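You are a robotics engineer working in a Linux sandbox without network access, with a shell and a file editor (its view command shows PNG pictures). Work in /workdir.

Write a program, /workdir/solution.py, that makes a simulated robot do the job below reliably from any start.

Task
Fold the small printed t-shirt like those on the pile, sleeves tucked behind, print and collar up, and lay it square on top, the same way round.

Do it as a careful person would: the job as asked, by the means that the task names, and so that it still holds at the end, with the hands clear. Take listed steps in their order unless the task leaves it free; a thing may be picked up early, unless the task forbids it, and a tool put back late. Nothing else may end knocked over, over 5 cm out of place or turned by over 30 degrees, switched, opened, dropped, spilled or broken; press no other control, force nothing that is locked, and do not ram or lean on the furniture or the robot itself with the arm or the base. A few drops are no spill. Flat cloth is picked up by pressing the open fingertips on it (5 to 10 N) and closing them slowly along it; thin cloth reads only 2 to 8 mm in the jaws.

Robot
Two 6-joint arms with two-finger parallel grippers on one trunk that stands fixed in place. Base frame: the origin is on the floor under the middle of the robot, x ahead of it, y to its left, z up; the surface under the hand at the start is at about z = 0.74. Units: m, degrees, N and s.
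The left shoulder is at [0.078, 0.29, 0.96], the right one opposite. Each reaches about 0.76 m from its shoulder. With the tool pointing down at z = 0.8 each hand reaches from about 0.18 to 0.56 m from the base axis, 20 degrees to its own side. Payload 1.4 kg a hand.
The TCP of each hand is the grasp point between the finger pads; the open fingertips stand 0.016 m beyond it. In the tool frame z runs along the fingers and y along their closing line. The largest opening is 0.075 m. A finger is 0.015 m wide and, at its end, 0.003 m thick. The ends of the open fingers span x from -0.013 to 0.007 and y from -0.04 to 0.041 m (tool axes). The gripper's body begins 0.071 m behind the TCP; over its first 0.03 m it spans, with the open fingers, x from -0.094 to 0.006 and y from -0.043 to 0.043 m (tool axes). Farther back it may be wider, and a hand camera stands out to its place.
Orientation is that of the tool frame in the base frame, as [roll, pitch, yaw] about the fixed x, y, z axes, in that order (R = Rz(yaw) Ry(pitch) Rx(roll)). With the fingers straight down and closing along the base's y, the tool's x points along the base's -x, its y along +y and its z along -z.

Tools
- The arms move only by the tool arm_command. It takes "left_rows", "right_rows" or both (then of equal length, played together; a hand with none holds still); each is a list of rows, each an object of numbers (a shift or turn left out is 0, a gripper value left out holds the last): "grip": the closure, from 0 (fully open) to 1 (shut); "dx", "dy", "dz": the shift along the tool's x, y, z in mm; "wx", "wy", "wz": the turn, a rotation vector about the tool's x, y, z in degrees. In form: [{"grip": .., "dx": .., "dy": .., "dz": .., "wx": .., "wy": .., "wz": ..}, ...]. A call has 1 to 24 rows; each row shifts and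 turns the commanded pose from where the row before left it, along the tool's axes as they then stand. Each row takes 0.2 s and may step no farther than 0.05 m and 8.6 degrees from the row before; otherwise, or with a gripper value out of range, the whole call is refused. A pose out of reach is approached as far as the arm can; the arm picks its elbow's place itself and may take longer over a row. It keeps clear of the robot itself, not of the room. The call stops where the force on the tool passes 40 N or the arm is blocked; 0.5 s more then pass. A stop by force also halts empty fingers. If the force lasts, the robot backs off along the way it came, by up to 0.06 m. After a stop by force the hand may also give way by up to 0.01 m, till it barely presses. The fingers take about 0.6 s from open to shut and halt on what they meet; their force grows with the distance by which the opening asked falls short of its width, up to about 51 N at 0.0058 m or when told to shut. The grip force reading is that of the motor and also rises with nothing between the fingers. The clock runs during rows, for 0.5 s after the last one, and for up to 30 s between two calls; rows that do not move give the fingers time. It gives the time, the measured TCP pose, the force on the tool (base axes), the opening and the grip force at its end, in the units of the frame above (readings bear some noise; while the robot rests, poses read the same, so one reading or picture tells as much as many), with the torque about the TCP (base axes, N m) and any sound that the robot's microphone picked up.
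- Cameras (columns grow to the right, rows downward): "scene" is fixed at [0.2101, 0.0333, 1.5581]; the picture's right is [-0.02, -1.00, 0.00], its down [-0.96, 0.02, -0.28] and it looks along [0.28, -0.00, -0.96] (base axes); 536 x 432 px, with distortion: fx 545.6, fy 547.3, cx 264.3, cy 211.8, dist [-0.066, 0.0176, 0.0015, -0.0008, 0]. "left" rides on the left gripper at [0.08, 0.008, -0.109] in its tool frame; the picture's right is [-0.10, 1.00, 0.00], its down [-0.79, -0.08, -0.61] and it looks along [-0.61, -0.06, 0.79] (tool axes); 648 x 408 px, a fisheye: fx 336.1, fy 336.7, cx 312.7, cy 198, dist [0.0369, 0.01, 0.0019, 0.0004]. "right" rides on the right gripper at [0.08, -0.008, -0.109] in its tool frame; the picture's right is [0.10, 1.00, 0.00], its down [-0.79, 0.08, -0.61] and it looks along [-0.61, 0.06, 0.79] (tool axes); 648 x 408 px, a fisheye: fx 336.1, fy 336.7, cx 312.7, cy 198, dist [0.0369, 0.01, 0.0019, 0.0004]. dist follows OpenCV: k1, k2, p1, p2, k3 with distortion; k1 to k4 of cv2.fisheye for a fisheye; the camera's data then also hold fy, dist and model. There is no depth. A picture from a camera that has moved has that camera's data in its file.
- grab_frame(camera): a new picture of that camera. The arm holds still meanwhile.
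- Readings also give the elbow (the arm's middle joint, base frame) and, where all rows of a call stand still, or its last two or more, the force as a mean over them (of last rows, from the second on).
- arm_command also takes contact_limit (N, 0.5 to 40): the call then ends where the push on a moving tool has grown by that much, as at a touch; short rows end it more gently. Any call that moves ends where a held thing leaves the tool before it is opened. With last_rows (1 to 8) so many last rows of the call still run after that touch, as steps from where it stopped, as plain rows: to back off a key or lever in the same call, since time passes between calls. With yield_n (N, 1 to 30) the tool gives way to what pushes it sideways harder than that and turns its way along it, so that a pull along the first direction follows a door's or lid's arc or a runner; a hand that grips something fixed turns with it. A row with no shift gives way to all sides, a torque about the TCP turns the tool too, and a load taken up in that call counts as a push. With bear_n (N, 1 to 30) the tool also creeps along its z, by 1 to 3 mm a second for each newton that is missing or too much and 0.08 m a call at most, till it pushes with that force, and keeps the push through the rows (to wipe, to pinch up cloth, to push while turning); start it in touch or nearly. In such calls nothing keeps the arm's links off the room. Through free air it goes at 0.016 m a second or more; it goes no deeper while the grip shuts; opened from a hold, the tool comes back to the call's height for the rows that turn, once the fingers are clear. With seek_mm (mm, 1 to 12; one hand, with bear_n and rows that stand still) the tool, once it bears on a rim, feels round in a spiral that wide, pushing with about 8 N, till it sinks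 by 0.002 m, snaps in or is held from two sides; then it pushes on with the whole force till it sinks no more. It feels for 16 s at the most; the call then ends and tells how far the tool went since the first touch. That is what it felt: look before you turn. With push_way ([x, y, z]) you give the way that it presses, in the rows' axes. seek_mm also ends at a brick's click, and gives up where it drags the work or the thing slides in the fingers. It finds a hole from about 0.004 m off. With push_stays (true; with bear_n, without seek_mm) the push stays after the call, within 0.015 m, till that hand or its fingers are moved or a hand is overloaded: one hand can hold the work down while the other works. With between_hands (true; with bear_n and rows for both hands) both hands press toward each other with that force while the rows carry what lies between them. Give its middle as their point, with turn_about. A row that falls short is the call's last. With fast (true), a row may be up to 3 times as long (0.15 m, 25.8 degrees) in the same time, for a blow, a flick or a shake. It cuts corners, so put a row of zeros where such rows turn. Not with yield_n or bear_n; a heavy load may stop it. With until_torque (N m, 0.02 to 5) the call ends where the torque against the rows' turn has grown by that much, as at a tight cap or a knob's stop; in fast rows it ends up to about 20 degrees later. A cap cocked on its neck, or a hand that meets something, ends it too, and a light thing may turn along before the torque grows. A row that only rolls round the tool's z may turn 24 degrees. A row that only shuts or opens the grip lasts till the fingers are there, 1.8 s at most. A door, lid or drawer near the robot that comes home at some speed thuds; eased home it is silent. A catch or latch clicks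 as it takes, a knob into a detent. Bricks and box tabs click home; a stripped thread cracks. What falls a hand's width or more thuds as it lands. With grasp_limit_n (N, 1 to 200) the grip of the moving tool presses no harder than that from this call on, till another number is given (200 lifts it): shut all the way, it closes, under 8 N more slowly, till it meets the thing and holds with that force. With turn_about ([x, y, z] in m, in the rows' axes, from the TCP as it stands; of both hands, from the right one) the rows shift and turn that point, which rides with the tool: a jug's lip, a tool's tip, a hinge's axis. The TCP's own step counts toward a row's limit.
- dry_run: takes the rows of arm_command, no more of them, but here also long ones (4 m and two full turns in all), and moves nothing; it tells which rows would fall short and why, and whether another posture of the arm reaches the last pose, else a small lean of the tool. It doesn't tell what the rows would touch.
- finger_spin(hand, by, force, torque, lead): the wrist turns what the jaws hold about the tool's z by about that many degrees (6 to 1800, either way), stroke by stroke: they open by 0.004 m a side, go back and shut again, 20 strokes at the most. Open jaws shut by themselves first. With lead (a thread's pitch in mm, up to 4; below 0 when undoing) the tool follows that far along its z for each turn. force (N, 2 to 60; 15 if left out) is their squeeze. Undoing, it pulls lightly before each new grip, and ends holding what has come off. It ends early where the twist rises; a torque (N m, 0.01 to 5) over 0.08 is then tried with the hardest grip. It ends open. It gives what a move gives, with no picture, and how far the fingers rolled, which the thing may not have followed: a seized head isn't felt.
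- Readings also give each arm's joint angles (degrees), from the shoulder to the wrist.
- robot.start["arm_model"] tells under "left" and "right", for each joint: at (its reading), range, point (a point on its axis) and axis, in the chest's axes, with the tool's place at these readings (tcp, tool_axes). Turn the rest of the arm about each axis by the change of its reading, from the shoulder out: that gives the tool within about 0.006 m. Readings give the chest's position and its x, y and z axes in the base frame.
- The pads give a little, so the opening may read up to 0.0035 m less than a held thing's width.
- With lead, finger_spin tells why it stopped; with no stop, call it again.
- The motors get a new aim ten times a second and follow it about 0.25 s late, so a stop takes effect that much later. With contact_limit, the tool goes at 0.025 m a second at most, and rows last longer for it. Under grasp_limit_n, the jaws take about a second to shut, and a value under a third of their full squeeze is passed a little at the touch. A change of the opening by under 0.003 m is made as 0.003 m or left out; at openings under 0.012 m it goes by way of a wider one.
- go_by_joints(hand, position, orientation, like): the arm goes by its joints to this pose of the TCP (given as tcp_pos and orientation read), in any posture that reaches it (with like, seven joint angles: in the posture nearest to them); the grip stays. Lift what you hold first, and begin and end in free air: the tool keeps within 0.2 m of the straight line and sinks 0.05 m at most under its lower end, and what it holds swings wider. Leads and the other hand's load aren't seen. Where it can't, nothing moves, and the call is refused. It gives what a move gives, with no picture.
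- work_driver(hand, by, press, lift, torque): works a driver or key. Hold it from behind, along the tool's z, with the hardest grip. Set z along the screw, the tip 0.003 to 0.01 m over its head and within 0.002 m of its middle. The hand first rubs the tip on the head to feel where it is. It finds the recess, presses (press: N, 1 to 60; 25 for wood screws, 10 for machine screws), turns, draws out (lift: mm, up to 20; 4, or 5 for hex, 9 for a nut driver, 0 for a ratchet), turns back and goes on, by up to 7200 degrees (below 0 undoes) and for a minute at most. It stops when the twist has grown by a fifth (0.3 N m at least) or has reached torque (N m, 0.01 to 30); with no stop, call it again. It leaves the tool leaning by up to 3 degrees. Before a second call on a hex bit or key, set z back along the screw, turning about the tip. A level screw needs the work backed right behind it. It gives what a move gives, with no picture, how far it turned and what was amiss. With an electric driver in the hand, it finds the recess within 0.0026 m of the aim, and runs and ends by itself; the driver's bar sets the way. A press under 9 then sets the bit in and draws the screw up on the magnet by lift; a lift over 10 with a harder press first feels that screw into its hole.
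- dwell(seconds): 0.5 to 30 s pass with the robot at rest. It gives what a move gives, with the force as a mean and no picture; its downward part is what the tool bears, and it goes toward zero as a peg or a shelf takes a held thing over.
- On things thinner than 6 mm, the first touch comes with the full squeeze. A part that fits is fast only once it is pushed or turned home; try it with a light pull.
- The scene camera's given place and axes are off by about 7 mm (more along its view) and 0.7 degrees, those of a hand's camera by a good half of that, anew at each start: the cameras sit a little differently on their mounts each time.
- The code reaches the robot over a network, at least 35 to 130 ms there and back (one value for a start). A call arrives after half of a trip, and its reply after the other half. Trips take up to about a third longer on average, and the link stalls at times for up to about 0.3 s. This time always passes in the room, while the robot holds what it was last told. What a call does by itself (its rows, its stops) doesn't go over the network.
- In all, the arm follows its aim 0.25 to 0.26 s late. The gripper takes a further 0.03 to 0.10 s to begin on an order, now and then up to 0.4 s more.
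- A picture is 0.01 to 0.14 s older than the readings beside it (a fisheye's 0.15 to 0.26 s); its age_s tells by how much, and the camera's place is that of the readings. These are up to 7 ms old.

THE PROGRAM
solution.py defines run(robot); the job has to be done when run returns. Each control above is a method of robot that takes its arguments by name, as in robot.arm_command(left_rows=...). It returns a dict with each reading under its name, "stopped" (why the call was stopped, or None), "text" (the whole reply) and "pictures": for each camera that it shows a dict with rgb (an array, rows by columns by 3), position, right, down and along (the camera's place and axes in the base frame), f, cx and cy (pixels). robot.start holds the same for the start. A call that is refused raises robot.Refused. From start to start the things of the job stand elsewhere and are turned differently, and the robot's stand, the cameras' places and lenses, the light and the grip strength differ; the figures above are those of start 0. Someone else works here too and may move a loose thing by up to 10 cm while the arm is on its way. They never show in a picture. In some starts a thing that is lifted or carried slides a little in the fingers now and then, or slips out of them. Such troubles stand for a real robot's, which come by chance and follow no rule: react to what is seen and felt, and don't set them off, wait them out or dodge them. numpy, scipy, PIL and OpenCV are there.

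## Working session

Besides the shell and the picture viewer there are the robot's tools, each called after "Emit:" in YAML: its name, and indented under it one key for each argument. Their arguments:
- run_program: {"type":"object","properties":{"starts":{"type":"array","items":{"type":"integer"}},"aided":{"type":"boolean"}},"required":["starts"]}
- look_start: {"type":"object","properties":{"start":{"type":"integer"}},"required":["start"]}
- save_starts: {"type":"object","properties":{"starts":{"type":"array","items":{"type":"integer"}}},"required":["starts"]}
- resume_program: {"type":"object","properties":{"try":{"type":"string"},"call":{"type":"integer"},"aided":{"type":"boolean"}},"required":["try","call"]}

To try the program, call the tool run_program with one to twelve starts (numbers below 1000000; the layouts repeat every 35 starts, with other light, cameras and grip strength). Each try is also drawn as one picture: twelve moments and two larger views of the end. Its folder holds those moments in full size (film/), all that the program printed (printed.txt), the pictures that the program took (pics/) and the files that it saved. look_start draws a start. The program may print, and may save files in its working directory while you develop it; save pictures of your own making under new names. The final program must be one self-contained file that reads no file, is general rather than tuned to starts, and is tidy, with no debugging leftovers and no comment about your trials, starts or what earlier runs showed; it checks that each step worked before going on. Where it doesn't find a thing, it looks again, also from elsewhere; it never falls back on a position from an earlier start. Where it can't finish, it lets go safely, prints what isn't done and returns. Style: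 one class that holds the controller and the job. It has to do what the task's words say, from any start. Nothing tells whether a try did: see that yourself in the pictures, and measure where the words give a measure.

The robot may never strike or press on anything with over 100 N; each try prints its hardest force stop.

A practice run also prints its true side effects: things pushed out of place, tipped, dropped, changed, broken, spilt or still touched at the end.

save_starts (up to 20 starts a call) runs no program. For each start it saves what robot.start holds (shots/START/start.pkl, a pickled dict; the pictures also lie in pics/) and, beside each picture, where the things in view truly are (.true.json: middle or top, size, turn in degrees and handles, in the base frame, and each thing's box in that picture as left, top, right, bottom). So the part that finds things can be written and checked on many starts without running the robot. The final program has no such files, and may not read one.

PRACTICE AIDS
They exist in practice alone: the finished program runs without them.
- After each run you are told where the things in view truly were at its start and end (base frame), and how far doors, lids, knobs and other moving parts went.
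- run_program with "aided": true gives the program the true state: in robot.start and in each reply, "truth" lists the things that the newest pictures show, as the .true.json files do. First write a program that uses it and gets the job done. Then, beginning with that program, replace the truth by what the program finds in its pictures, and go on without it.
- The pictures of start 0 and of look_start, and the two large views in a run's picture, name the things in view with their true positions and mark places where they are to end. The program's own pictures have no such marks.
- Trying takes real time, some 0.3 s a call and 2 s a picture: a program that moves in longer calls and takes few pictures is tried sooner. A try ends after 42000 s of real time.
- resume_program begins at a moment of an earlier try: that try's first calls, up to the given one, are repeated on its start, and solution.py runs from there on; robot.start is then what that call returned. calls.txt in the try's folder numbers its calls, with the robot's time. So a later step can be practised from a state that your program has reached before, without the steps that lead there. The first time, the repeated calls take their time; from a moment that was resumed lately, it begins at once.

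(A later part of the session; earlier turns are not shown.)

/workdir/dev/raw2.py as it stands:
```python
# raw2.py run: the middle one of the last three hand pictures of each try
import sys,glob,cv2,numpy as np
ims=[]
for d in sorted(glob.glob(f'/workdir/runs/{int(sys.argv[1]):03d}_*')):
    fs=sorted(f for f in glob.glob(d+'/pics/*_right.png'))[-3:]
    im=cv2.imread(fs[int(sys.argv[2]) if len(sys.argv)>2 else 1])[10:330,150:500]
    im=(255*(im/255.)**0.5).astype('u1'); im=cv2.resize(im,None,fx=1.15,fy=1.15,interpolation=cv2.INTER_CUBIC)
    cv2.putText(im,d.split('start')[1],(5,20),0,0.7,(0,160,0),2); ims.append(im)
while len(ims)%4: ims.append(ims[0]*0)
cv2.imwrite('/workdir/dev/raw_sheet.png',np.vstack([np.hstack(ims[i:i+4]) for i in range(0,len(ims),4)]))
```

Emit:
run_program:
  starts: [647,648,649,650,651,652,653,654,655,656,657,658]

```text
start 647: the program ran to its end; ended at 227 s after 123 calls; force stops 0; side effects: none; picture: runs/054_start647/film.png
truly, at the start (base frame, m): small printed t-shirt middle [0.477, 0.105, 0.742], its own corners (two of the hem, then the upper outer ends) [[0.253, 0.281, 0.742], [0.239, -0.051, 0.742], [0.579, -0.152, 0.743], [0.603, 0.352, 0.743]], the middle of its top edge [0.68, 0.096, 0.742], 100% lying open; folded printed t-shirt middle [0.415, -0.333, 0.792], turned -85.0 degrees; folded printed t-shirt middle [0.421, -0.336, 0.771], turned -84.0 degrees; folded printed t-shirt middle [0.426, -0.331, 0.75], turned -87.0 degrees
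truly, at the end (base frame, m): small printed t-shirt middle [0.404, -0.329, 0.816], its own corners (two of the hem, then the upper outer ends) [[0.459, -0.262, 0.809], [0.485, -0.342, 0.811], [0.432, -0.336, 0.823], [0.486, -0.32, 0.803]], the middle of its top edge [0.518, -0.324, 0.804], 29% lying open; folded printed t-shirt middle [0.415, -0.333, 0.792], turned -85.0 degrees; folded printed t-shirt middle [0.421, -0.336, 0.771], turned -84.0 degrees; folded printed t-shirt middle [0.426, -0.331, 0.75], turned -87.0 degrees; banded t-shirt roll middle [0.472, -0.548, 0.76], turned -89.0 degrees
truly, parts that move: brown carton left bottom flap turns from 90 (shut) to 0 (open) degrees: 0 at the start, 0 to 0 on the way, 0 at the end; brown carton left wall turns from 90 (shut) to 0 (open) degrees: 2 at the start, 2 to 2 on the way, 2 at the end; brown carton front bottom flap turns from 90 (shut) to 0 (open) degrees: 0 at the start, 0 to 0 on the way, 0 at the end; brown carton left top flap turns from 90 (shut) to 0 (open) degrees: 0 at the start, 0 to 0 on the way, 0 at the end; brown carton front top flap turns from 90 (shut) to 0 (open) degrees: 0 at the start, 0 to 0 on the way, 0 at the end
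The shirt lies folded on the pile.

start 648: the program ran to its end; ended at 204 s after 111 calls; force stops 0; side effects: none; picture: runs/054_start648/film.png
truly, at the start (base frame, m): small printed t-shirt middle [0.43, 0.074, 0.742], its own corners (two of the hem, then the upper outer ends) [[0.222, 0.269, 0.742], [0.179, -0.061, 0.742], [0.511, -0.191, 0.743], [0.576, 0.31, 0.743]], the middle of its top edge [0.631, 0.048, 0.742], 100% lying open; folded printed t-shirt middle [0.288, -0.271, 0.792], turned -87.0 degrees; folded printed t-shirt middle [0.294, -0.275, 0.771], turned -86.0 degrees; folded printed t-shirt middle [0.299, -0.27, 0.75], turned -88.0 degrees
truly, at the end (base frame, m): small printed t-shirt middle [0.282, -0.268, 0.816], its own corners (two of the hem, then the upper outer ends) [[0.351, -0.254, 0.804], [0.381, -0.315, 0.812], [0.303, -0.263, 0.808], [0.354, -0.312, 0.822]], the middle of its top edge [0.396, -0.272, 0.809], 27% lying open; folded printed t-shirt middle [0.288, -0.271, 0.792], turned -87.0 degrees; folded printed t-shirt middle [0.294, -0.275, 0.771], turned -86.0 degrees; folded printed t-shirt middle [0.299, -0.27, 0.75], turned -88.0 degrees; banded t-shirt roll middle [0.422, -0.548, 0.76], turned -89.0 degrees; brown carton left bottom flap middle [0.43, -0.73, 0.748], turned to 0.0 degrees (shut 90.0, open 0.0)
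truly, parts that move: brown carton left bottom flap turns from 90 (shut) to 0 (open) degrees: 0 at the start, 0 to 0 on the way, 0 at the end
The shirt lies folded on the pile.

start 649: the program ran to its end; ended at 311 s after 155 calls; force stops 0; side effects: none; picture: runs/054_start649/film.png
truly, at the start (base frame, m): small printed t-shirt middle [0.522, -0.001, 0.742], its own corners (two of the hem, then the upper outer ends) [[0.3, 0.178, 0.742], [0.282, -0.155, 0.742], [0.623, -0.26, 0.743], [0.651, 0.244, 0.743]], the middle of its top edge [0.725, -0.013, 0.742], 100% lying open; folded printed t-shirt middle [0.371, -0.412, 0.792], turned -107.0 degrees; folded printed t-shirt middle [0.371, -0.423, 0.771], turned -106.0 degrees; folded printed t-shirt middle [0.378, -0.417, 0.75], turned -108.0 degrees
truly, at the end (base frame, m): small printed t-shirt middle [0.367, -0.408, 0.815], its own corners (two of the hem, then the upper outer ends) [[0.463, -0.411, 0.808], [0.427, -0.497, 0.807], [0.401, -0.424, 0.815], [0.421, -0.433, 0.808]], the middle of its top edge [0.475, -0.442, 0.804], 29% lying open; folded printed t-shirt middle [0.375, -0.413, 0.792], turned -109.0 degrees; folded printed t-shirt middle [0.377, -0.416, 0.771], turned -109.0 degrees; folded printed t-shirt middle [0.381, -0.416, 0.75], turned -108.0 degrees; banded t-shirt roll middle [0.472, -0.648, 0.76], turned -89.0 degrees
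truly, parts that move: brown carton left bottom flap turns from 90 (shut) to 0 (open) degrees: 0 at the start, 0 to 0 on the way, 0 at the end; brown carton front bottom flap turns from 90 (shut) to 0 (open) degrees: 0 at the start, 0 to 0 on the way, 0 at the end; brown carton left wall turns from 90 (shut) to 0 (open) degrees: 2 at the start, 2 to 2 on the way, 2 at the end
The shirt lies folded on the pile.

start 650: the program ran to its end; ended at 308 s after 157 calls; force stops 0; side effects: none; picture: runs/054_start650/film.png
truly, at the start (base frame, m): small printed t-shirt middle [0.506, -0.032, 0.742], its own corners (two of the hem, then the upper outer ends) [[0.286, 0.149, 0.742], [0.264, -0.183, 0.742], [0.604, -0.292, 0.743], [0.637, 0.212, 0.743]], the middle of its top edge [0.709, -0.046, 0.742], 100% lying open; folded printed t-shirt middle [0.437, -0.429, 0.792], turned -94.0 degrees; folded printed t-shirt middle [0.44, -0.438, 0.771], turned -93.0 degrees; folded printed t-shirt middle [0.446, -0.434, 0.75], turned -95.0 degrees
truly, at the end (base frame, m): small printed t-shirt middle [0.434, -0.43, 0.816], its own corners (two of the hem, then the upper outer ends) [[0.527, -0.377, 0.809], [0.525, -0.472, 0.808], [0.517, -0.432, 0.81], [0.48, -0.423, 0.825]], the middle of its top edge [0.546, -0.425, 0.809], 28% lying open; folded printed t-shirt middle [0.436, -0.429, 0.792], turned -96.0 degrees; folded printed t-shirt middle [0.439, -0.435, 0.771], turned -96.0 degrees; folded printed t-shirt middle [0.442, -0.434, 0.75], turned -95.0 degrees; banded t-shirt roll middle [0.472, -0.648, 0.76], turned -89.0 degrees
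truly, parts that move: brown carton left bottom flap turns from 90 (shut) to 0 (open) degrees: 0 at the start, 0 to 0 on the way, 0 at the end; brown carton left wall turns from 90 (shut) to 0 (open) degrees: 2 at the start, 2 to 2 on the way, 2 at the end; brown carton front bottom flap turns from 90 (shut) to 0 (open) degrees: 0 at the start, 0 to 0 on the way, 0 at the end; brown carton left top flap turns from 90 (shut) to 0 (open) degrees: 0 at the start, 0 to 0 on the way, 0 at the end; brown carton front top flap turns from 90 (shut) to 0 (open) degrees: 0 at the start, 0 to 0 on the way, 0 at the end
The shirt lies folded on the pile.

start 651: the program ran to its end; ended at 289 s after 154 calls; force stops 0; side effects: none; picture: runs/054_start651/film.png
truly, at the start (base frame, m): small printed t-shirt middle [0.477, -0.022, 0.742], its own corners (two of the hem, then the upper outer ends) [[0.268, 0.172, 0.742], [0.227, -0.158, 0.742], [0.558, -0.285, 0.743], [0.622, 0.214, 0.743]], the middle of its top edge [0.678, -0.047, 0.742], 100% lying open; folded printed t-shirt middle [0.297, -0.36, 0.792], turned -88.0 degrees; folded printed t-shirt middle [0.304, -0.365, 0.771], turned -87.0 degrees; folded printed t-shirt middle [0.307, -0.361, 0.75], turned -90.0 degrees
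truly, at the end (base frame, m): small printed t-shirt middle [0.287, -0.358, 0.816], its own corners (two of the hem, then the upper outer ends) [[0.346, -0.33, 0.815], [0.368, -0.423, 0.807], [0.334, -0.387, 0.815], [0.34, -0.342, 0.808]], the middle of its top edge [0.401, -0.346, 0.804], 28% lying open; folded printed t-shirt middle [0.297, -0.36, 0.792], turned -88.0 degrees; folded printed t-shirt middle [0.304, -0.365, 0.771], turned -87.0 degrees; folded printed t-shirt middle [0.307, -0.361, 0.75], turned -90.0 degrees; banded t-shirt roll middle [0.422, -0.648, 0.76], turned -89.0 degrees
truly, parts that move: brown carton left bottom flap turns from 90 (shut) to 0 (open) degrees: 0 at the start, 0 to 0 on the way, 0 at the end
The shirt lies folded on the pile.

start 652: the program ran to its end; ended at 312 s after 157 calls; force stops 0; side effects: none; picture: runs/054_start652/film.png
truly, at the start (base frame, m): small printed t-shirt middle [0.535, 0.067, 0.742], its own corners (two of the hem, then the upper outer ends) [[0.305, 0.235, 0.742], [0.302, -0.098, 0.742], [0.648, -0.186, 0.743], [0.651, 0.319, 0.743]], the middle of its top edge [0.738, 0.066, 0.742], 100% lying open; folded printed t-shirt middle [0.472, -0.329, 0.792], turned -94.0 degrees; folded printed t-shirt middle [0.475, -0.339, 0.771], turned -93.0 degrees; folded printed t-shirt middle [0.481, -0.336, 0.75], turned -96.0 degrees
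truly, at the end (base frame, m): small printed t-shirt middle [0.444, -0.328, 0.815], its own corners (two of the hem, then the upper outer ends) [[0.521, -0.326, 0.809], [0.519, -0.393, 0.807], [0.497, -0.357, 0.823], [0.511, -0.33, 0.812]], the middle of its top edge [0.553, -0.336, 0.804], 27% lying open; folded printed t-shirt middle [0.456, -0.327, 0.792], turned -97.0 degrees; folded printed t-shirt middle [0.457, -0.333, 0.771], turned -96.0 degrees; folded printed t-shirt middle [0.463, -0.333, 0.75], turned -96.0 degrees; banded t-shirt roll middle [0.472, -0.548, 0.76], turned -89.0 degrees
truly, parts that move: brown carton left bottom flap turns from 90 (shut) to 0 (open) degrees: 0 at the start, 0 to 0 on the way, 0 at the end; brown carton left wall turns from 90 (shut) to 0 (open) degrees: 2 at the start, 2 to 2 on the way, 2 at the end; brown carton front bottom flap turns from 90 (shut) to 0 (open) degrees: 0 at the start, 0 to 0 on the way, 0 at the end; brown carton left top flap turns from 90 (shut) to 0 (open) degrees: 0 at the start, 0 to 0 on the way, 0 at the end; brown carton front top flap turns from 90 (shut) to 0 (open) degrees: 0 at the start, 0 to 0 on the way, 0 at the end
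The shirt lies folded on the pile.

start 653: the program ran to its end; ended at 293 s after 148 calls; force stops 0; side effects: none; picture: runs/054_start653/film.png
truly, at the start (base frame, m): small printed t-shirt middle [0.451, -0.035, 0.742], its own corners (two of the hem, then the upper outer ends) [[0.23, 0.145, 0.742], [0.21, -0.187, 0.742], [0.55, -0.294, 0.743], [0.581, 0.209, 0.743]], the middle of its top edge [0.654, -0.048, 0.742], 100% lying open; folded printed t-shirt middle [0.327, -0.398, 0.792], turned -98.0 degrees; folded printed t-shirt middle [0.33, -0.41, 0.771], turned -97.0 degrees; folded printed t-shirt middle [0.336, -0.407, 0.75], turned -99.0 degrees
truly, at the end (base frame, m): small printed t-shirt middle [0.319, -0.392, 0.815], its own corners (two of the hem, then the upper outer ends) [[0.406, -0.369, 0.82], [0.387, -0.445, 0.809], [0.387, -0.376, 0.818], [0.358, -0.402, 0.825]], the middle of its top edge [0.432, -0.407, 0.804], 28% lying open; folded printed t-shirt middle [0.331, -0.394, 0.792], turned -100.0 degrees; folded printed t-shirt middle [0.333, -0.407, 0.771], turned -98.0 degrees; folded printed t-shirt middle [0.337, -0.409, 0.75], turned -99.0 degrees; banded t-shirt roll middle [0.422, -0.648, 0.76], turned -89.0 degrees
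truly, parts that move: brown carton left bottom flap turns from 90 (shut) to 0 (open) degrees: 0 at the start, 0 to 0 on the way, 0 at the end; brown carton front bottom flap turns from 90 (shut) to 0 (open) degrees: 0 at the start, 0 to 0 on the way, 0 at the end; brown carton left wall turns from 90 (shut) to 0 (open) degrees: 2 at the start, 2 to 2 on the way, 2 at the end; brown carton left top flap turns from 90 (shut) to 0 (open) degrees: 0 at the start, 0 to 0 on the way, 0 at the end
The shirt lies folded on the pile.

start 654: the program ran to its end; ended at 248 s after 132 calls; force stops 0; side effects: none; picture: runs/054_start654/film.png
truly, at the start (base frame, m): small printed t-shirt middle [0.476, 0.038, 0.742], its own corners (two of the hem, then the upper outer ends) [[0.267, 0.232, 0.742], [0.226, -0.098, 0.742], [0.558, -0.226, 0.743], [0.621, 0.274, 0.742]], the middle of its top edge [0.677, 0.013, 0.742], 100% lying open; folded printed t-shirt middle [0.301, -0.376, 0.792], turned -95.0 degrees; folded printed t-shirt middle [0.304, -0.387, 0.771], turned -94.0 degrees; folded printed t-shirt middle [0.31, -0.383, 0.75], turned -97.0 degrees
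truly, at the end (base frame, m): small printed t-shirt middle [0.285, -0.373, 0.816], its own corners (two of the hem, then the upper outer ends) [[0.354, -0.364, 0.81], [0.36, -0.426, 0.805], [0.318, -0.373, 0.809], [0.351, -0.373, 0.81]], the middle of its top edge [0.402, -0.388, 0.804], 29% lying open; folded printed t-shirt middle [0.301, -0.376, 0.792], turned -95.0 degrees; folded printed t-shirt middle [0.304, -0.387, 0.771], turned -94.0 degrees; folded printed t-shirt middle [0.31, -0.383, 0.75], turned -97.0 degrees; banded t-shirt roll middle [0.422, -0.598, 0.76], turned -89.0 degrees
truly, parts that move: brown carton left bottom flap turns from 90 (shut) to 0 (open) degrees: 0 at the start, 0 to 0 on the way, 0 at the end; brown carton front bottom flap turns from 90 (shut) to 0 (open) degrees: 0 at the start, 0 to 0 on the way, 0 at the end; brown carton left wall turns from 90 (shut) to 0 (open) degrees: 2 at the start, 2 to 2 on the way, 2 at the end; brown carton left top flap turns from 90 (shut) to 0 (open) degrees: 0 at the start, 0 to 0 on the way, 0 at the end; brown carton front top flap turns from 90 (shut) to 0 (open) degrees: 0 at the start, 0 to 0 on the way, 0 at the end
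The shirt lies folded on the pile.

start 655: the program ran to its end; ended at 279 s after 145 calls; force stops 0; side effects: none; picture: runs/054_start655/film.png
truly, at the start (base frame, m): small printed t-shirt middle [0.533, -0.033, 0.742], its own corners (two of the hem, then the upper outer ends) [[0.304, 0.136, 0.742], [0.3, -0.197, 0.742], [0.644, -0.287, 0.743], [0.651, 0.218, 0.743]], the middle of its top edge [0.736, -0.036, 0.742], 100% lying open; folded printed t-shirt middle [0.362, -0.406, 0.792], turned -92.0 degrees; folded printed t-shirt middle [0.366, -0.414, 0.771], turned -91.0 degrees; folded printed t-shirt middle [0.371, -0.41, 0.75], turned -94.0 degrees
truly, at the end (base frame, m): small printed t-shirt middle [0.357, -0.399, 0.816], its own corners (two of the hem, then the upper outer ends) [[0.431, -0.384, 0.814], [0.432, -0.42, 0.807], [0.416, -0.388, 0.814], [0.406, -0.399, 0.82]], the middle of its top edge [0.472, -0.406, 0.804], 29% lying open; folded printed t-shirt middle [0.368, -0.402, 0.792], turned -94.0 degrees; folded printed t-shirt middle [0.37, -0.409, 0.771], turned -92.0 degrees; folded printed t-shirt middle [0.374, -0.411, 0.75], turned -93.0 degrees; banded t-shirt roll middle [0.472, -0.648, 0.76], turned -89.0 degrees
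truly, parts that move: brown carton left bottom flap turns from 90 (shut) to 0 (open) degrees: 0 at the start, 0 to 0 on the way, 0 at the end; brown carton front bottom flap turns from 90 (shut) to 0 (open) degrees: 0 at the start, 0 to 0 on the way, 0 at the end; brown carton left wall turns from 90 (shut) to 0 (open) degrees: 2 at the start, 2 to 2 on the way, 2 at the end; brown carton left top flap turns from 90 (shut) to 0 (open) degrees: 0 at the start, 0 to 0 on the way, 0 at the end
The shirt lies folded on the pile.

start 656: the program ran to its end; ended at 293 s after 154 calls; force stops 0; side effects: none; picture: runs/054_start656/film.png
truly, at the start (base frame, m): small printed t-shirt middle [0.477, 0.034, 0.742], its own corners (two of the hem, then the upper outer ends) [[0.252, 0.209, 0.742], [0.239, -0.123, 0.742], [0.582, -0.223, 0.743], [0.602, 0.281, 0.743]], the middle of its top edge [0.68, 0.026, 0.742], 100% lying open; folded printed t-shirt middle [0.294, -0.379, 0.792], turned -92.0 degrees; folded printed t-shirt middle [0.297, -0.387, 0.771], turned -91.0 degrees; folded printed t-shirt middle [0.303, -0.383, 0.75], turned -94.0 degrees
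truly, at the end (base frame, m): small printed t-shirt middle [0.289, -0.367, 0.813], its own corners (two of the hem, then the upper outer ends) [[0.377, -0.278, 0.769], [0.351, -0.44, 0.809], [0.309, -0.422, 0.816], [0.38, -0.337, 0.803]], the middle of its top edge [0.4, -0.381, 0.804], 31% lying open; folded printed t-shirt middle [0.294, -0.379, 0.792], turned -92.0 degrees; folded printed t-shirt middle [0.297, -0.387, 0.771], turned -91.0 degrees; folded printed t-shirt middle [0.303, -0.383, 0.75], turned -94.0 degrees; banded t-shirt roll middle [0.422, -0.598, 0.76], turned -89.0 degrees
truly, parts that move: brown carton left bottom flap turns from 90 (shut) to 0 (open) degrees: 0 at the start, 0 to 0 on the way, 0 at the end; brown carton front bottom flap turns from 90 (shut) to 0 (open) degrees: 0 at the start, 0 to 0 on the way, 0 at the end; brown carton left wall turns from 90 (shut) to 0 (open) degrees: 2 at the start, 2 to 2 on the way, 2 at the end; brown carton left top flap turns from 90 (shut) to 0 (open) degrees: 0 at the start, 0 to 0 on the way, 0 at the end
The shirt lies folded on the pile.

start 657: the program ran to its end; ended at 204 s after 111 calls; force stops 0; side effects: none; picture: runs/054_start657/film.png
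truly, at the start (base frame, m): small printed t-shirt middle [0.441, 0.072, 0.742], its own corners (two of the hem, then the upper outer ends) [[0.217, 0.249, 0.742], [0.202, -0.084, 0.742], [0.544, -0.185, 0.743], [0.567, 0.319, 0.743]], the middle of its top edge [0.644, 0.063, 0.742], 100% lying open; folded printed t-shirt middle [0.366, -0.329, 0.792], turned -88.0 degrees; folded printed t-shirt middle [0.372, -0.334, 0.771], turned -87.0 degrees; folded printed t-shirt middle [0.377, -0.329, 0.75], turned -89.0 degrees
truly, at the end (base frame, m): small printed t-shirt middle [0.358, -0.327, 0.814], its own corners (two of the hem, then the upper outer ends) [[0.433, -0.279, 0.807], [0.456, -0.377, 0.808], [0.4, -0.331, 0.812], [0.416, -0.333, 0.811]], the middle of its top edge [0.469, -0.326, 0.804], 29% lying open; folded printed t-shirt middle [0.366, -0.329, 0.792], turned -88.0 degrees; folded printed t-shirt middle [0.372, -0.334, 0.771], turned -87.0 degrees; folded printed t-shirt middle [0.377, -0.329, 0.75], turned -89.0 degrees; banded t-shirt roll middle [0.422, -0.548, 0.76], turned -89.0 degrees; brown carton left bottom flap middle [0.43, -0.73, 0.748], turned to 0.0 degrees (shut 90.0, open 0.0)
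truly, parts that move: brown carton left bottom flap turns from 90 (shut) to 0 (open) degrees: 0 at the start, 0 to 0 on the way, 0 at the end; brown carton front bottom flap turns from 90 (shut) to 0 (open) degrees: 0 at the start, 0 to 0 on the way, 0 at the end; brown carton left wall turns from 90 (shut) to 0 (open) degrees: 2 at the start, 2 to 2 on the way, 2 at the end; brown carton left top flap turns from 90 (shut) to 0 (open) degrees: 0 at the start, 0 to 0 on the way, 0 at the end
The shirt lies folded on the pile.

start 658: the program ran to its end; ended at 215 s after 116 calls; force stops 0; side effects: none; picture: runs/054_start658/film.png
truly, at the start (base frame, m): small printed t-shirt middle [0.449, 0.111, 0.742], its own corners (two of the hem, then the upper outer ends) [[0.227, 0.29, 0.742], [0.209, -0.043, 0.742], [0.55, -0.147, 0.743], [0.577, 0.357, 0.743]], the middle of its top edge [0.652, 0.1, 0.742], 100% lying open; folded printed t-shirt middle [0.292, -0.339, 0.792], turned -85.0 degrees; folded printed t-shirt middle [0.298, -0.341, 0.771], turned -84.0 degrees; folded printed t-shirt middle [0.304, -0.337, 0.75], turned -87.0 degrees
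truly, at the end (base frame, m): small printed t-shirt middle [0.283, -0.341, 0.815], its own corners (two of the hem, then the upper outer ends) [[0.385, -0.313, 0.807], [0.376, -0.39, 0.809], [0.321, -0.347, 0.814], [0.332, -0.334, 0.808]], the middle of its top edge [0.393, -0.317, 0.804], 27% lying open; folded printed t-shirt middle [0.292, -0.339, 0.792], turned -85.0 degrees; folded printed t-shirt middle [0.298, -0.341, 0.771], turned -84.0 degrees; folded printed t-shirt middle [0.304, -0.337, 0.75], turned -87.0 degrees; banded t-shirt roll middle [0.422, -0.548, 0.76], turned -89.0 degrees; brown carton left bottom flap middle [0.43, -0.73, 0.748], turned to 0.0 degrees (shut 90.0, open 0.0)
truly, parts that move: brown carton left bottom flap turns from 90 (shut) to 0 (open) degrees: 0 at the start, 0 to 0 on the way, 0 at the end; brown carton front bottom flap turns from 90 (shut) to 0 (open) degrees: 0 at the start, 0 to 0 on the way, 0 at the end; brown carton left wall turns from 90 (shut) to 0 (open) degrees: 2 at the start, 2 to 2 on the way, 2 at the end
The shirt lies folded on the pile.
```

Emit:
save_starts:
  starts: [647,648,649,650,651,652,653,654,655,656,657,658]

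```text
shots/647: start.pkl, pics/000_scene.true.json, pics/000_right.true.json, pics/000_left.true.json
shots/648: start.pkl, pics/000_scene.true.json, pics/000_right.true.json, pics/000_left.true.json
shots/649: start.pkl, pics/000_scene.true.json, pics/000_right.true.json, pics/000_left.true.json
shots/650: start.pkl, pics/000_scene.true.json, pics/000_right.true.json, pics/000_left.true.json
shots/651: start.pkl, pics/000_scene.true.json, pics/000_right.true.json, pics/000_left.true.json
shots/652: start.pkl, pics/000_scene.true.json, pics/000_right.true.json, pics/000_left.true.json
shots/653: start.pkl, pics/000_scene.true.json, pics/000_right.true.json, pics/000_left.true.json
shots/654: start.pkl, pics/000_scene.true.json, pics/000_right.true.json, pics/000_left.true.json
shots/655: start.pkl, pics/000_scene.true.json, pics/000_right.true.json, pics/000_left.true.json
shots/656: start.pkl, pics/000_scene.true.json, pics/000_right.true.json, pics/000_left.true.json
shots/657: start.pkl, pics/000_scene.true.json, pics/000_right.true.json, pics/000_left.true.json
shots/658: start.pkl, pics/000_scene.true.json, pics/000_right.true.json, pics/000_left.true.json
```

```bash
cd /workdir && cat >> dev/ends.txt <<'E'
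54 647 0.415 -0.333 -85  0.415 -0.333 -85  0.404 -0.329 0.816  0.518 -0.324 0.804
54 648 0.288 -0.271 -87  0.288 -0.271 -87  0.282 -0.268 0.816  0.396 -0.272 0.809
54 649 0.371 -0.412 -107  0.375 -0.413 -109  0.367 -0.408 0.815  0.475 -0.442 0.804
54 650 0.437 -0.429 -94  0.436 -0.429 -96  0.434 -0.43 0.816  0.546 -0.425 0.809
54 651 0.297 -0.36 -88  0.297 -0.36 -88  0.287 -0.358 0.816  0.401 -0.346 0.804
54 652 0.472 -0.329 -94  0.456 -0.327 -97  0.444 -0.328 0.815  0.553 -0.336 0.804
54 653 0.327 -0.398 -98  0.331 -0.394 -100  0.319 -0.392 0.815  0.432 -0.407 0.804
54 654 0.301 -0.376 -95  0.301 -0.376 -95  0.285 -0.373 0.816  0.402 -0.388 0.804
54 655 0.362 -0.406 -92  0.368 -0.402 -94  0.357 -0.399 0.816  0.472 -0.406 0.804
54 656 0.294 -0.379 -92  0.294 -0.379 -92  0.289 -0.367 0.813  0.4 -0.381 0.804
54 657 0.366 -0.329 -88  0.366 -0.329 -88  0.358 -0.327 0.814  0.469 -0.326 0.804
54 658 0.292 -0.339 -85  0.292 -0.339 -85  0.283 -0.341 0.815  0.393 -0.317 0.804
E
python3 dev/fin2.py 54; python3 dev/raw2.py 54 0
```

```text
647 [True, True, True] u -115..107 v -97..104 size 223 x 202 widths [170. 177. 192. 200. 198.] true middle [-11.   5.] neck [103.  -0.] pile moved 0
648 [True, True, True] u -147..114 v -86..101 size 262 x 188 widths [177. 166. 168. 172. 171.] true middle [-6.  3.] neck [108.  -7.] pile moved 0
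649 [True, True, True] u -116..107 v -95..102 size 224 x 198 widths [169. 179. 190. 191. 195.] true middle [-9.  2.] neck [104.   5.] pile moved 4
650 [True, True, True] u -105..111 v -96..95 size 217 x 192 widths [160. 177. 183. 191. 191.] true middle [-2. -1.] neck [109.  15.] pile moved 1
651 [True, True, True] u -118..109 v -91..98 size 228 x 190 widths [175. 175. 177. 185. 185.] true middle [-10.   2.] neck [104.  10.] pile moved 0
652 [True, True, True] u -117..100 v -96..96 size 218 x 193 widths [167. 170. 185. 191. 190.] true middle [-12.  -2.] neck [97.  3.] pile moved 16
653 [True, True, True] u -112..102 v -94..89 size 215 x 184 widths [173. 173. 180. 179. 179.] true middle [-12.  -0.] neck [102.   5.] pile moved 5
654 [True, True, True] u -122..107 v -88..102 size 230 x 191 widths [176. 176. 176. 180. 184.] true middle [-16.   2.] neck [102.  -3.] pile moved 0
655 [True, True, True] u -117..111 v -90..98 size 229 x 189 widths [169. 176. 186. 187. 183.] true middle [-11.   2.] neck [104.   3.] pile moved 7
656 [True, True, True] u -114..108 v -92..115 size 223 x 208 widths [173. 185. 200. 207. 198.] true middle [-5. 12.] neck [106.   2.] pile moved 0
657 [True, True, True] u -112..110 v -93..104 size 223 x 198 widths [177. 181. 188. 195. 192.] true middle [-8.  2.] neck [103.  -1.] pile moved 0
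658 [True, True, True] u -155..108 v -89..100 size 264 x 190 widths [186. 169. 173. 177. 173.] true middle [-9. -1.] neck [103.  13.] pile moved 0
```

View /workdir/runs/054_start656/film.png

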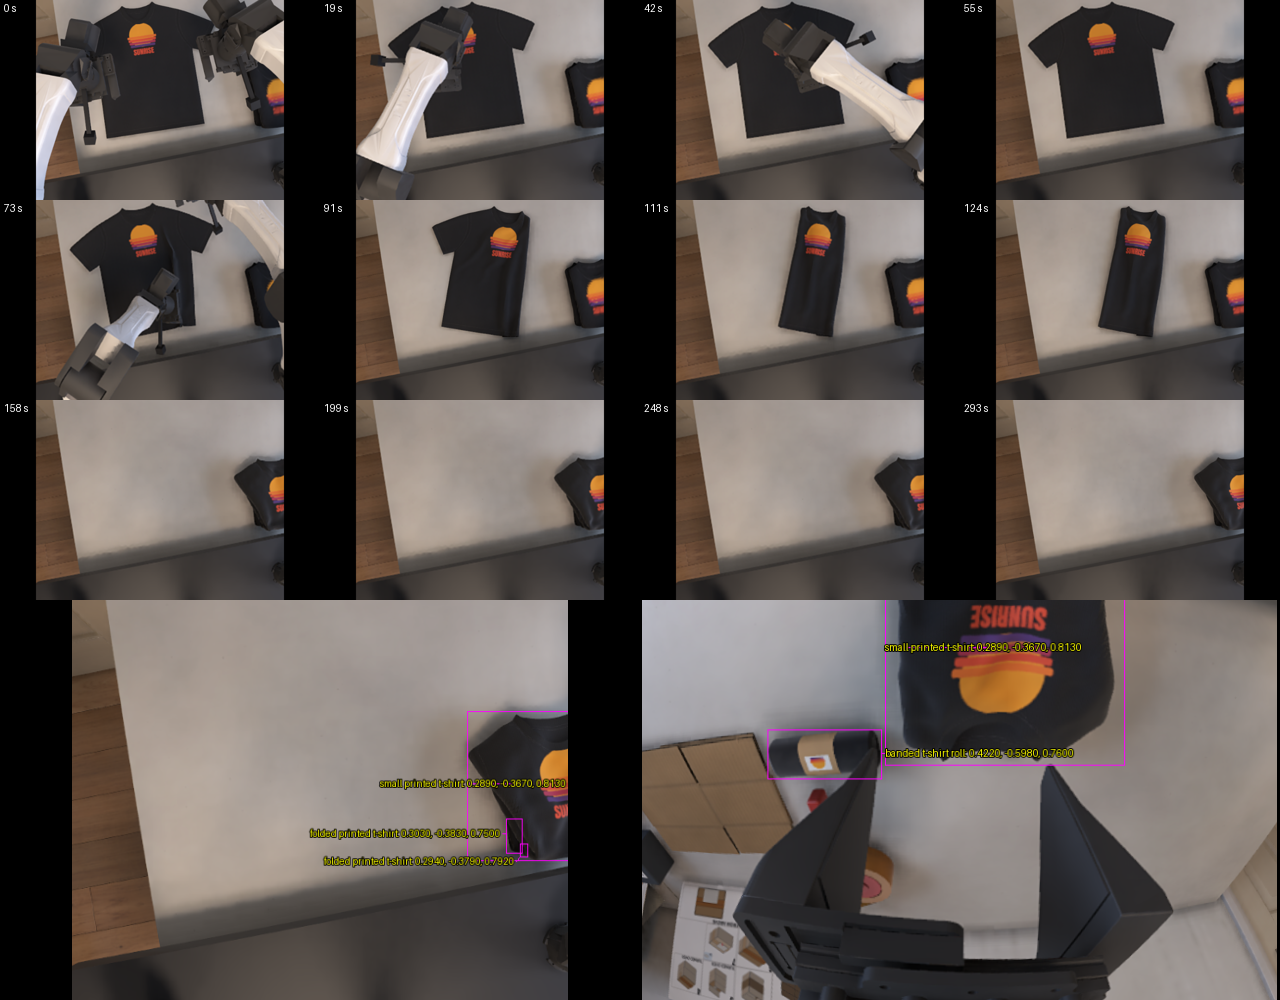

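View /workdir/dev/sheet.png

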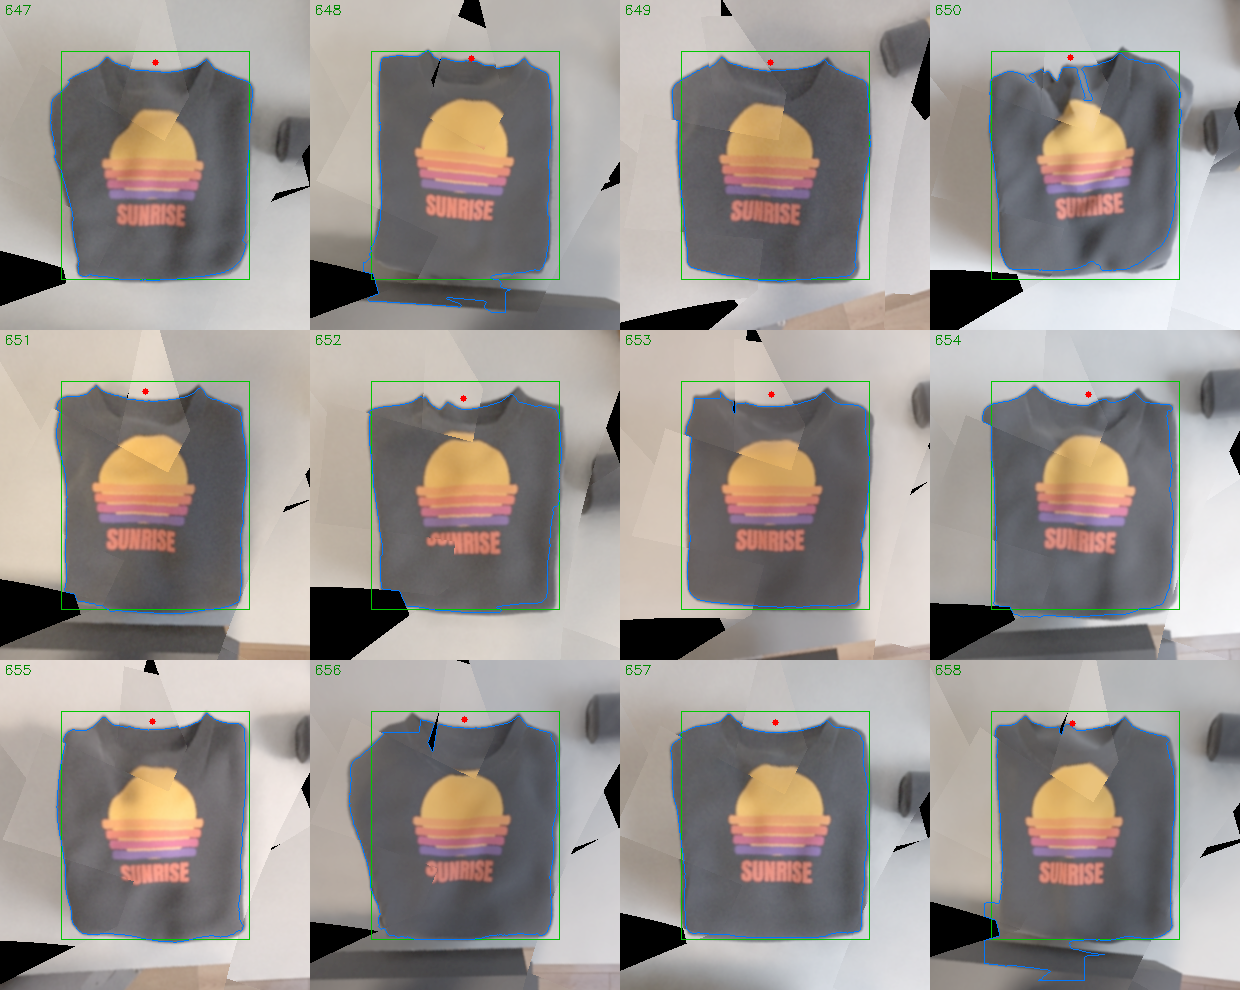

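```bash
cd /workdir && cat runs/054_start656/calls.txt | cut -c1-220 | sed -n 55,100p; ls runs/054_start656/film runs/054_start656/pics | tr '\n' ' '; cat dev/replay.py
```

```text
55 86.7 s arm_command
56 90.7 s arm_command
57 90.8 s grab_frame
58 91.0 s grab_frame
59 93.9 s arm_command
60 95.7 s arm_command
61 96.7 s arm_command
62 98.0 s arm_command
63 100.2 s arm_command
64 102.9 s arm_command
65 106.0 s arm_command
66 107.0 s arm_command
67 111.1 s arm_command
68 111.2 s grab_frame
69 114.3 s arm_command
70 114.4 s grab_frame
71 117.4 s arm_command
72 117.5 s grab_frame
73 121.1 s arm_command
74 121.2 s grab_frame
75 124.3 s arm_command
76 124.5 s grab_frame
77 129.2 s arm_command
78 131.3 s arm_command
79 132.3 s arm_command
80 133.5 s arm_command
81 135.5 s arm_command
82 138.8 s arm_command
83 141.6 s arm_command
84 144.1 s arm_command
85 146.6 s arm_command
86 152.2 s arm_command
87 157.9 s arm_command
88 160.7 s arm_command
89 160.8 s grab_frame
90 163.7 s arm_command
91 163.8 s grab_frame
92 167.3 s arm_command
93 167.4 s grab_frame
94 170.6 s arm_command
95 172.0 s arm_command
96 175.6 s arm_command
97 176.9 s arm_command
98 180.1 s arm_command
99 180.2 s grab_frame
100 183.1 s arm_command
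runs/054_start656/film: 00_0s.png 01_19s.png 02_42s.png 03_55s.png 04_73s.png 05_91s.png 06_111s.png 07_124s.png 08_158s.png 09_199s.png 10_248s.png 11_293s.png  runs/054_start656/pics: 000_left.json 000_left.png 000_right.json 000_right.png 000_scene.json 000_scene.png 002_scene.json 002_scene.png 004_left.json 004_left.png 007_left.json 007_left.png 009_left.json 009_left.png 012_left.json 012_left.png 014_left.json 014_left.png 017_left.json 017_left.png 019_left.json 019_left.png 023_right.json 023_right.png 026_right.json 026_right.png 028_right.json 028_right.png 031_right.json 031_right.png 033_right.json 033_right.png 036_right.json 036_right.png 038_right.json 038_right.png 041_scene.json 041_scene.png 042_scene.json 042_scene.png 044_right.json 044_right.png 047_right.json 047_right.png 049_right.json 049_right.png 052_scene.json 052_scene.png 072_scene.json 072_scene.png 073_scene.json 073_scene.png 086_scene.json 086_scene.png 088_right.json 088_right.png 091_right.json 091_right.png 093_right.json 093_right.png 096_scene.json 096_scene.png 113_right.json 113_right.png 115_right.json 115_right.png 118_right.json 118_right.png 125_right.json 125_right.png 127_right.json 127_right.png 130_right.json 130_right.png 137_right.json 137_right.png 139_right.json 139_right.png 141_right.json 141_right.png 148_right.json 148_right.png 151_right.json 151_right.png 153_right.json 153_right.png 160_right.json 160_right.png 162_right.json 162_right.png 164_right.json 164_right.png 183_right.json 183_right.png 185_right.json 185_right.png 187_right.json 187_right.png # replay.py run:start ...: the state after the lay-on of final-build tries, from their pictures
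exec(open('/workdir/dev/vw.py').read())
class Done(Exception): pass
class Rob:
    class Refused(Exception): pass
    def __init__(s,n,d):
        s.start=pickle.load(open(f'/workdir/shots/{n}/start.pkl','rb')); s.files=[f for f in sorted(glob.glob(d+'/pics/*.json')) if '/000_' not in f]; s.k=0; s.mount={}
        for h in SIDE:
            R=Rotation.from_euler('xyz',s.start[h+'_orientation'],degrees=True).as_matrix(); p=s.start['pictures'][h]
            s.mount[h]=(R.T@(np.array(p['position'])-s.start[h+'_tcp_pos']),R.T@np.array([p['right'],p['down'],p['along']]).T)
    def grab_frame(s,camera):
        f=s.files[s.k]; s.k+=1; assert f.endswith(camera+'.json'),(f,camera)
        p=json.load(open(f)); p['rgb']=cv2.imread(f[:-4]+'png')[...,::-1].copy(); c=s.c
        if camera in SIDE:
            R=np.array([p['right'],p['down'],p['along']]).T@s.mount[camera][1].T; tip=np.array(p['position'])-R@s.mount[camera][0]+R@TIP; q=c.posture[camera].copy()
            for _ in range(8):
                t,A,J=c.chain(camera,q); q+=np.linalg.solve(J,np.r_[tip-t,unspin(spin(unspin(R))@A.T)])
            c.reading[camera+'_joint angles']=np.insert(np.degrees(q),2,0)
        return dict(pictures={camera:p})
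class Re(ShirtFolder):
    def send(s,rows,**k):
        s.reading=dict(s.reading,text='')
        for h in SIDE: s.reading[h+'_joint angles']=np.insert(np.degrees(s.posture[h]),2,0); s.reading[h+'_opening']=0.006
    def straighten(s): raise Done
if __name__=='__main__':
  S={}
  for a in sys.argv[1:]:
    run,n=a.split(':')
    for n,d in tries(run,n):
        r=Rob(n,d); c=r.c=Re(r)
        try: c.run()
        except Done: pass
        calls=[l.split() for l in open(d+'/calls.txt')]; g=[int(l[0]) for l in calls if l[-1]=='grab_frame']
        S[n]=dict(pile=c.pile.tolist(),top=float(c.top),home=None if c.home is None else c.home.tolist(),errors=np.round(c.errors,6).tolist())
        print(os.path.basename(d),'resume at',g[r.k]-2,'next picture',os.path.basename(r.files[r.k]),c.pile,c.top,c.home,np.degrees(c.errors[31:37]),calls[g[r.k]-5:g[r.k]+1])
  m=Stub(0).start
  open('/workdir/dev/states.py','w').write('STATES='+repr(S)+'\nMODEL='+repr(json.loads(json.dumps(m['arm_model'],default=lambda a:a.tolist())))+'\n')
```

```bash
cd /workdir && SRC=src python3 dev/rp3.py 54 2>&1 | grep -v "lies folded" ; python3 dev/lk.py all 647 648 649 650 651 652 653 654 655 656 657 658 >/tmp/o.txt; cat /tmp/o.txt; python3 dev/lk.py all 650 652 656 642 >/dev/null; for n in 654 656 658; do echo $n; awk '{print $1,$2,$4}' runs/054_start$n/calls.txt | sed -n 70,92p | tr '\n' ';'; echo; done
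```

```text
(647, 3)
(648, 2)
(649, 5)
(650, 5)
(651, 6)
(652, 5)
(653, 5)
(654, 4)
(655, 4)
(656, 6)
(657, 2)
(658, 3)
647 c4 L101 R76 t-4 s-35    |c-10 L97 R96 t-6 s0     |c-5 L99 R95 t-5 s0      
648 c-2 L86 R82 t-7 s0      |c-6 L84 R84 t-7 s0      
649 c20 L103 R77 t3 s-29    |c9 L98 R91 t1 s0        |c8 L98 R92 t0 s0        
650 c22 L90 R90 t7 s-30     |c7 L88 R90 t4 s0        |c1 L91 R97 t0 s0        
651 c25 L96 R76 t2 s-30     |c11 L94 R87 t0 s-17     |c11 L94 R87 t0 s-16     |c10 L94 R87 t0 s-16     |c10 L94 R87 t0 s0       |c8 L94 R87 t-4 s0       
652 c7 L96 R84 t1 s-16      |c-1 L88 R92 t-1 s0      |c-1 L87 R94 t-2 s0      
653 c10 L91 R84 t0 s-16     |c4 L86 R92 t0 s0        |c0 L83 R93 t-4 s0       
654 c-10 L92 R75 t-7 s-30   |c-9 L90 R87 t-5 s29     |c-3 L98 R83 t-3 s0      |c-4 L96 R83 t-5 s0      
655 c3 L96 R87 t-1 s0       |c-1 L91 R88 t-5 s0      
656 c8 L118 R86 t-1 s-21    |c7 L114 R88 t0 s-19     |c7 L113 R87 t0 s-19     |c7 L112 R88 t0 s-19     |c6 L112 R88 t0 s0       |c6 L111 R88 t0 s0       
657 c-6 L98 R80 t-4 s0      |c-9 L99 R90 t-5 s0      
658 c4 L80 R88 t-3 s30      |c11 L87 R87 t-1 s0      |c11 L85 R87 t-1 s0      
654
70 115.5 grab_frame;71 118.5 arm_command;72 118.6 grab_frame;73 122.2 arm_command;74 122.4 grab_frame;75 125.6 arm_command;76 125.7 grab_frame;77 130.5 arm_command;78 132.4 arm_command;79 133.6 arm_command;80 134.6 arm_command;81 137.1 arm_command;82 140.2 arm_command;83 143.1 arm_command;84 145.6 arm_command;85 148.0 arm_command;86 149.1 arm_command;87 152.4 arm_command;88 155.4 arm_command;89 158.5 arm_command;90 158.7 grab_frame;91 161.6 arm_command;92 161.7 grab_frame;
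656
70 114.4 grab_frame;71 117.4 arm_command;72 117.5 grab_frame;73 121.1 arm_command;74 121.2 grab_frame;75 124.3 arm_command;76 124.5 grab_frame;77 129.2 arm_command;78 131.3 arm_command;79 132.3 arm_command;80 133.5 arm_command;81 135.5 arm_command;82 138.8 arm_command;83 141.6 arm_command;84 144.1 arm_command;85 146.6 arm_command;86 152.2 arm_command;87 157.9 arm_command;88 160.7 arm_command;89 160.8 grab_frame;90 163.7 arm_command;91 163.8 grab_frame;92 167.3 arm_command;
658
70 115.2 arm_command;71 115.3 grab_frame;72 119.9 arm_command;73 121.5 arm_command;74 122.5 arm_command;75 123.5 arm_command;76 125.6 arm_command;77 128.7 arm_command;78 131.5 arm_command;79 134.3 arm_command;80 136.8 arm_command;81 137.9 arm_command;82 143.4 arm_command;83 146.2 arm_command;84 146.3 grab_frame;85 149.2 arm_command;86 149.3 grab_frame;87 152.8 arm_command;88 152.9 grab_frame;89 155.9 arm_command;90 157.2 arm_command;91 161.2 arm_command;92 162.5 arm_command;
```

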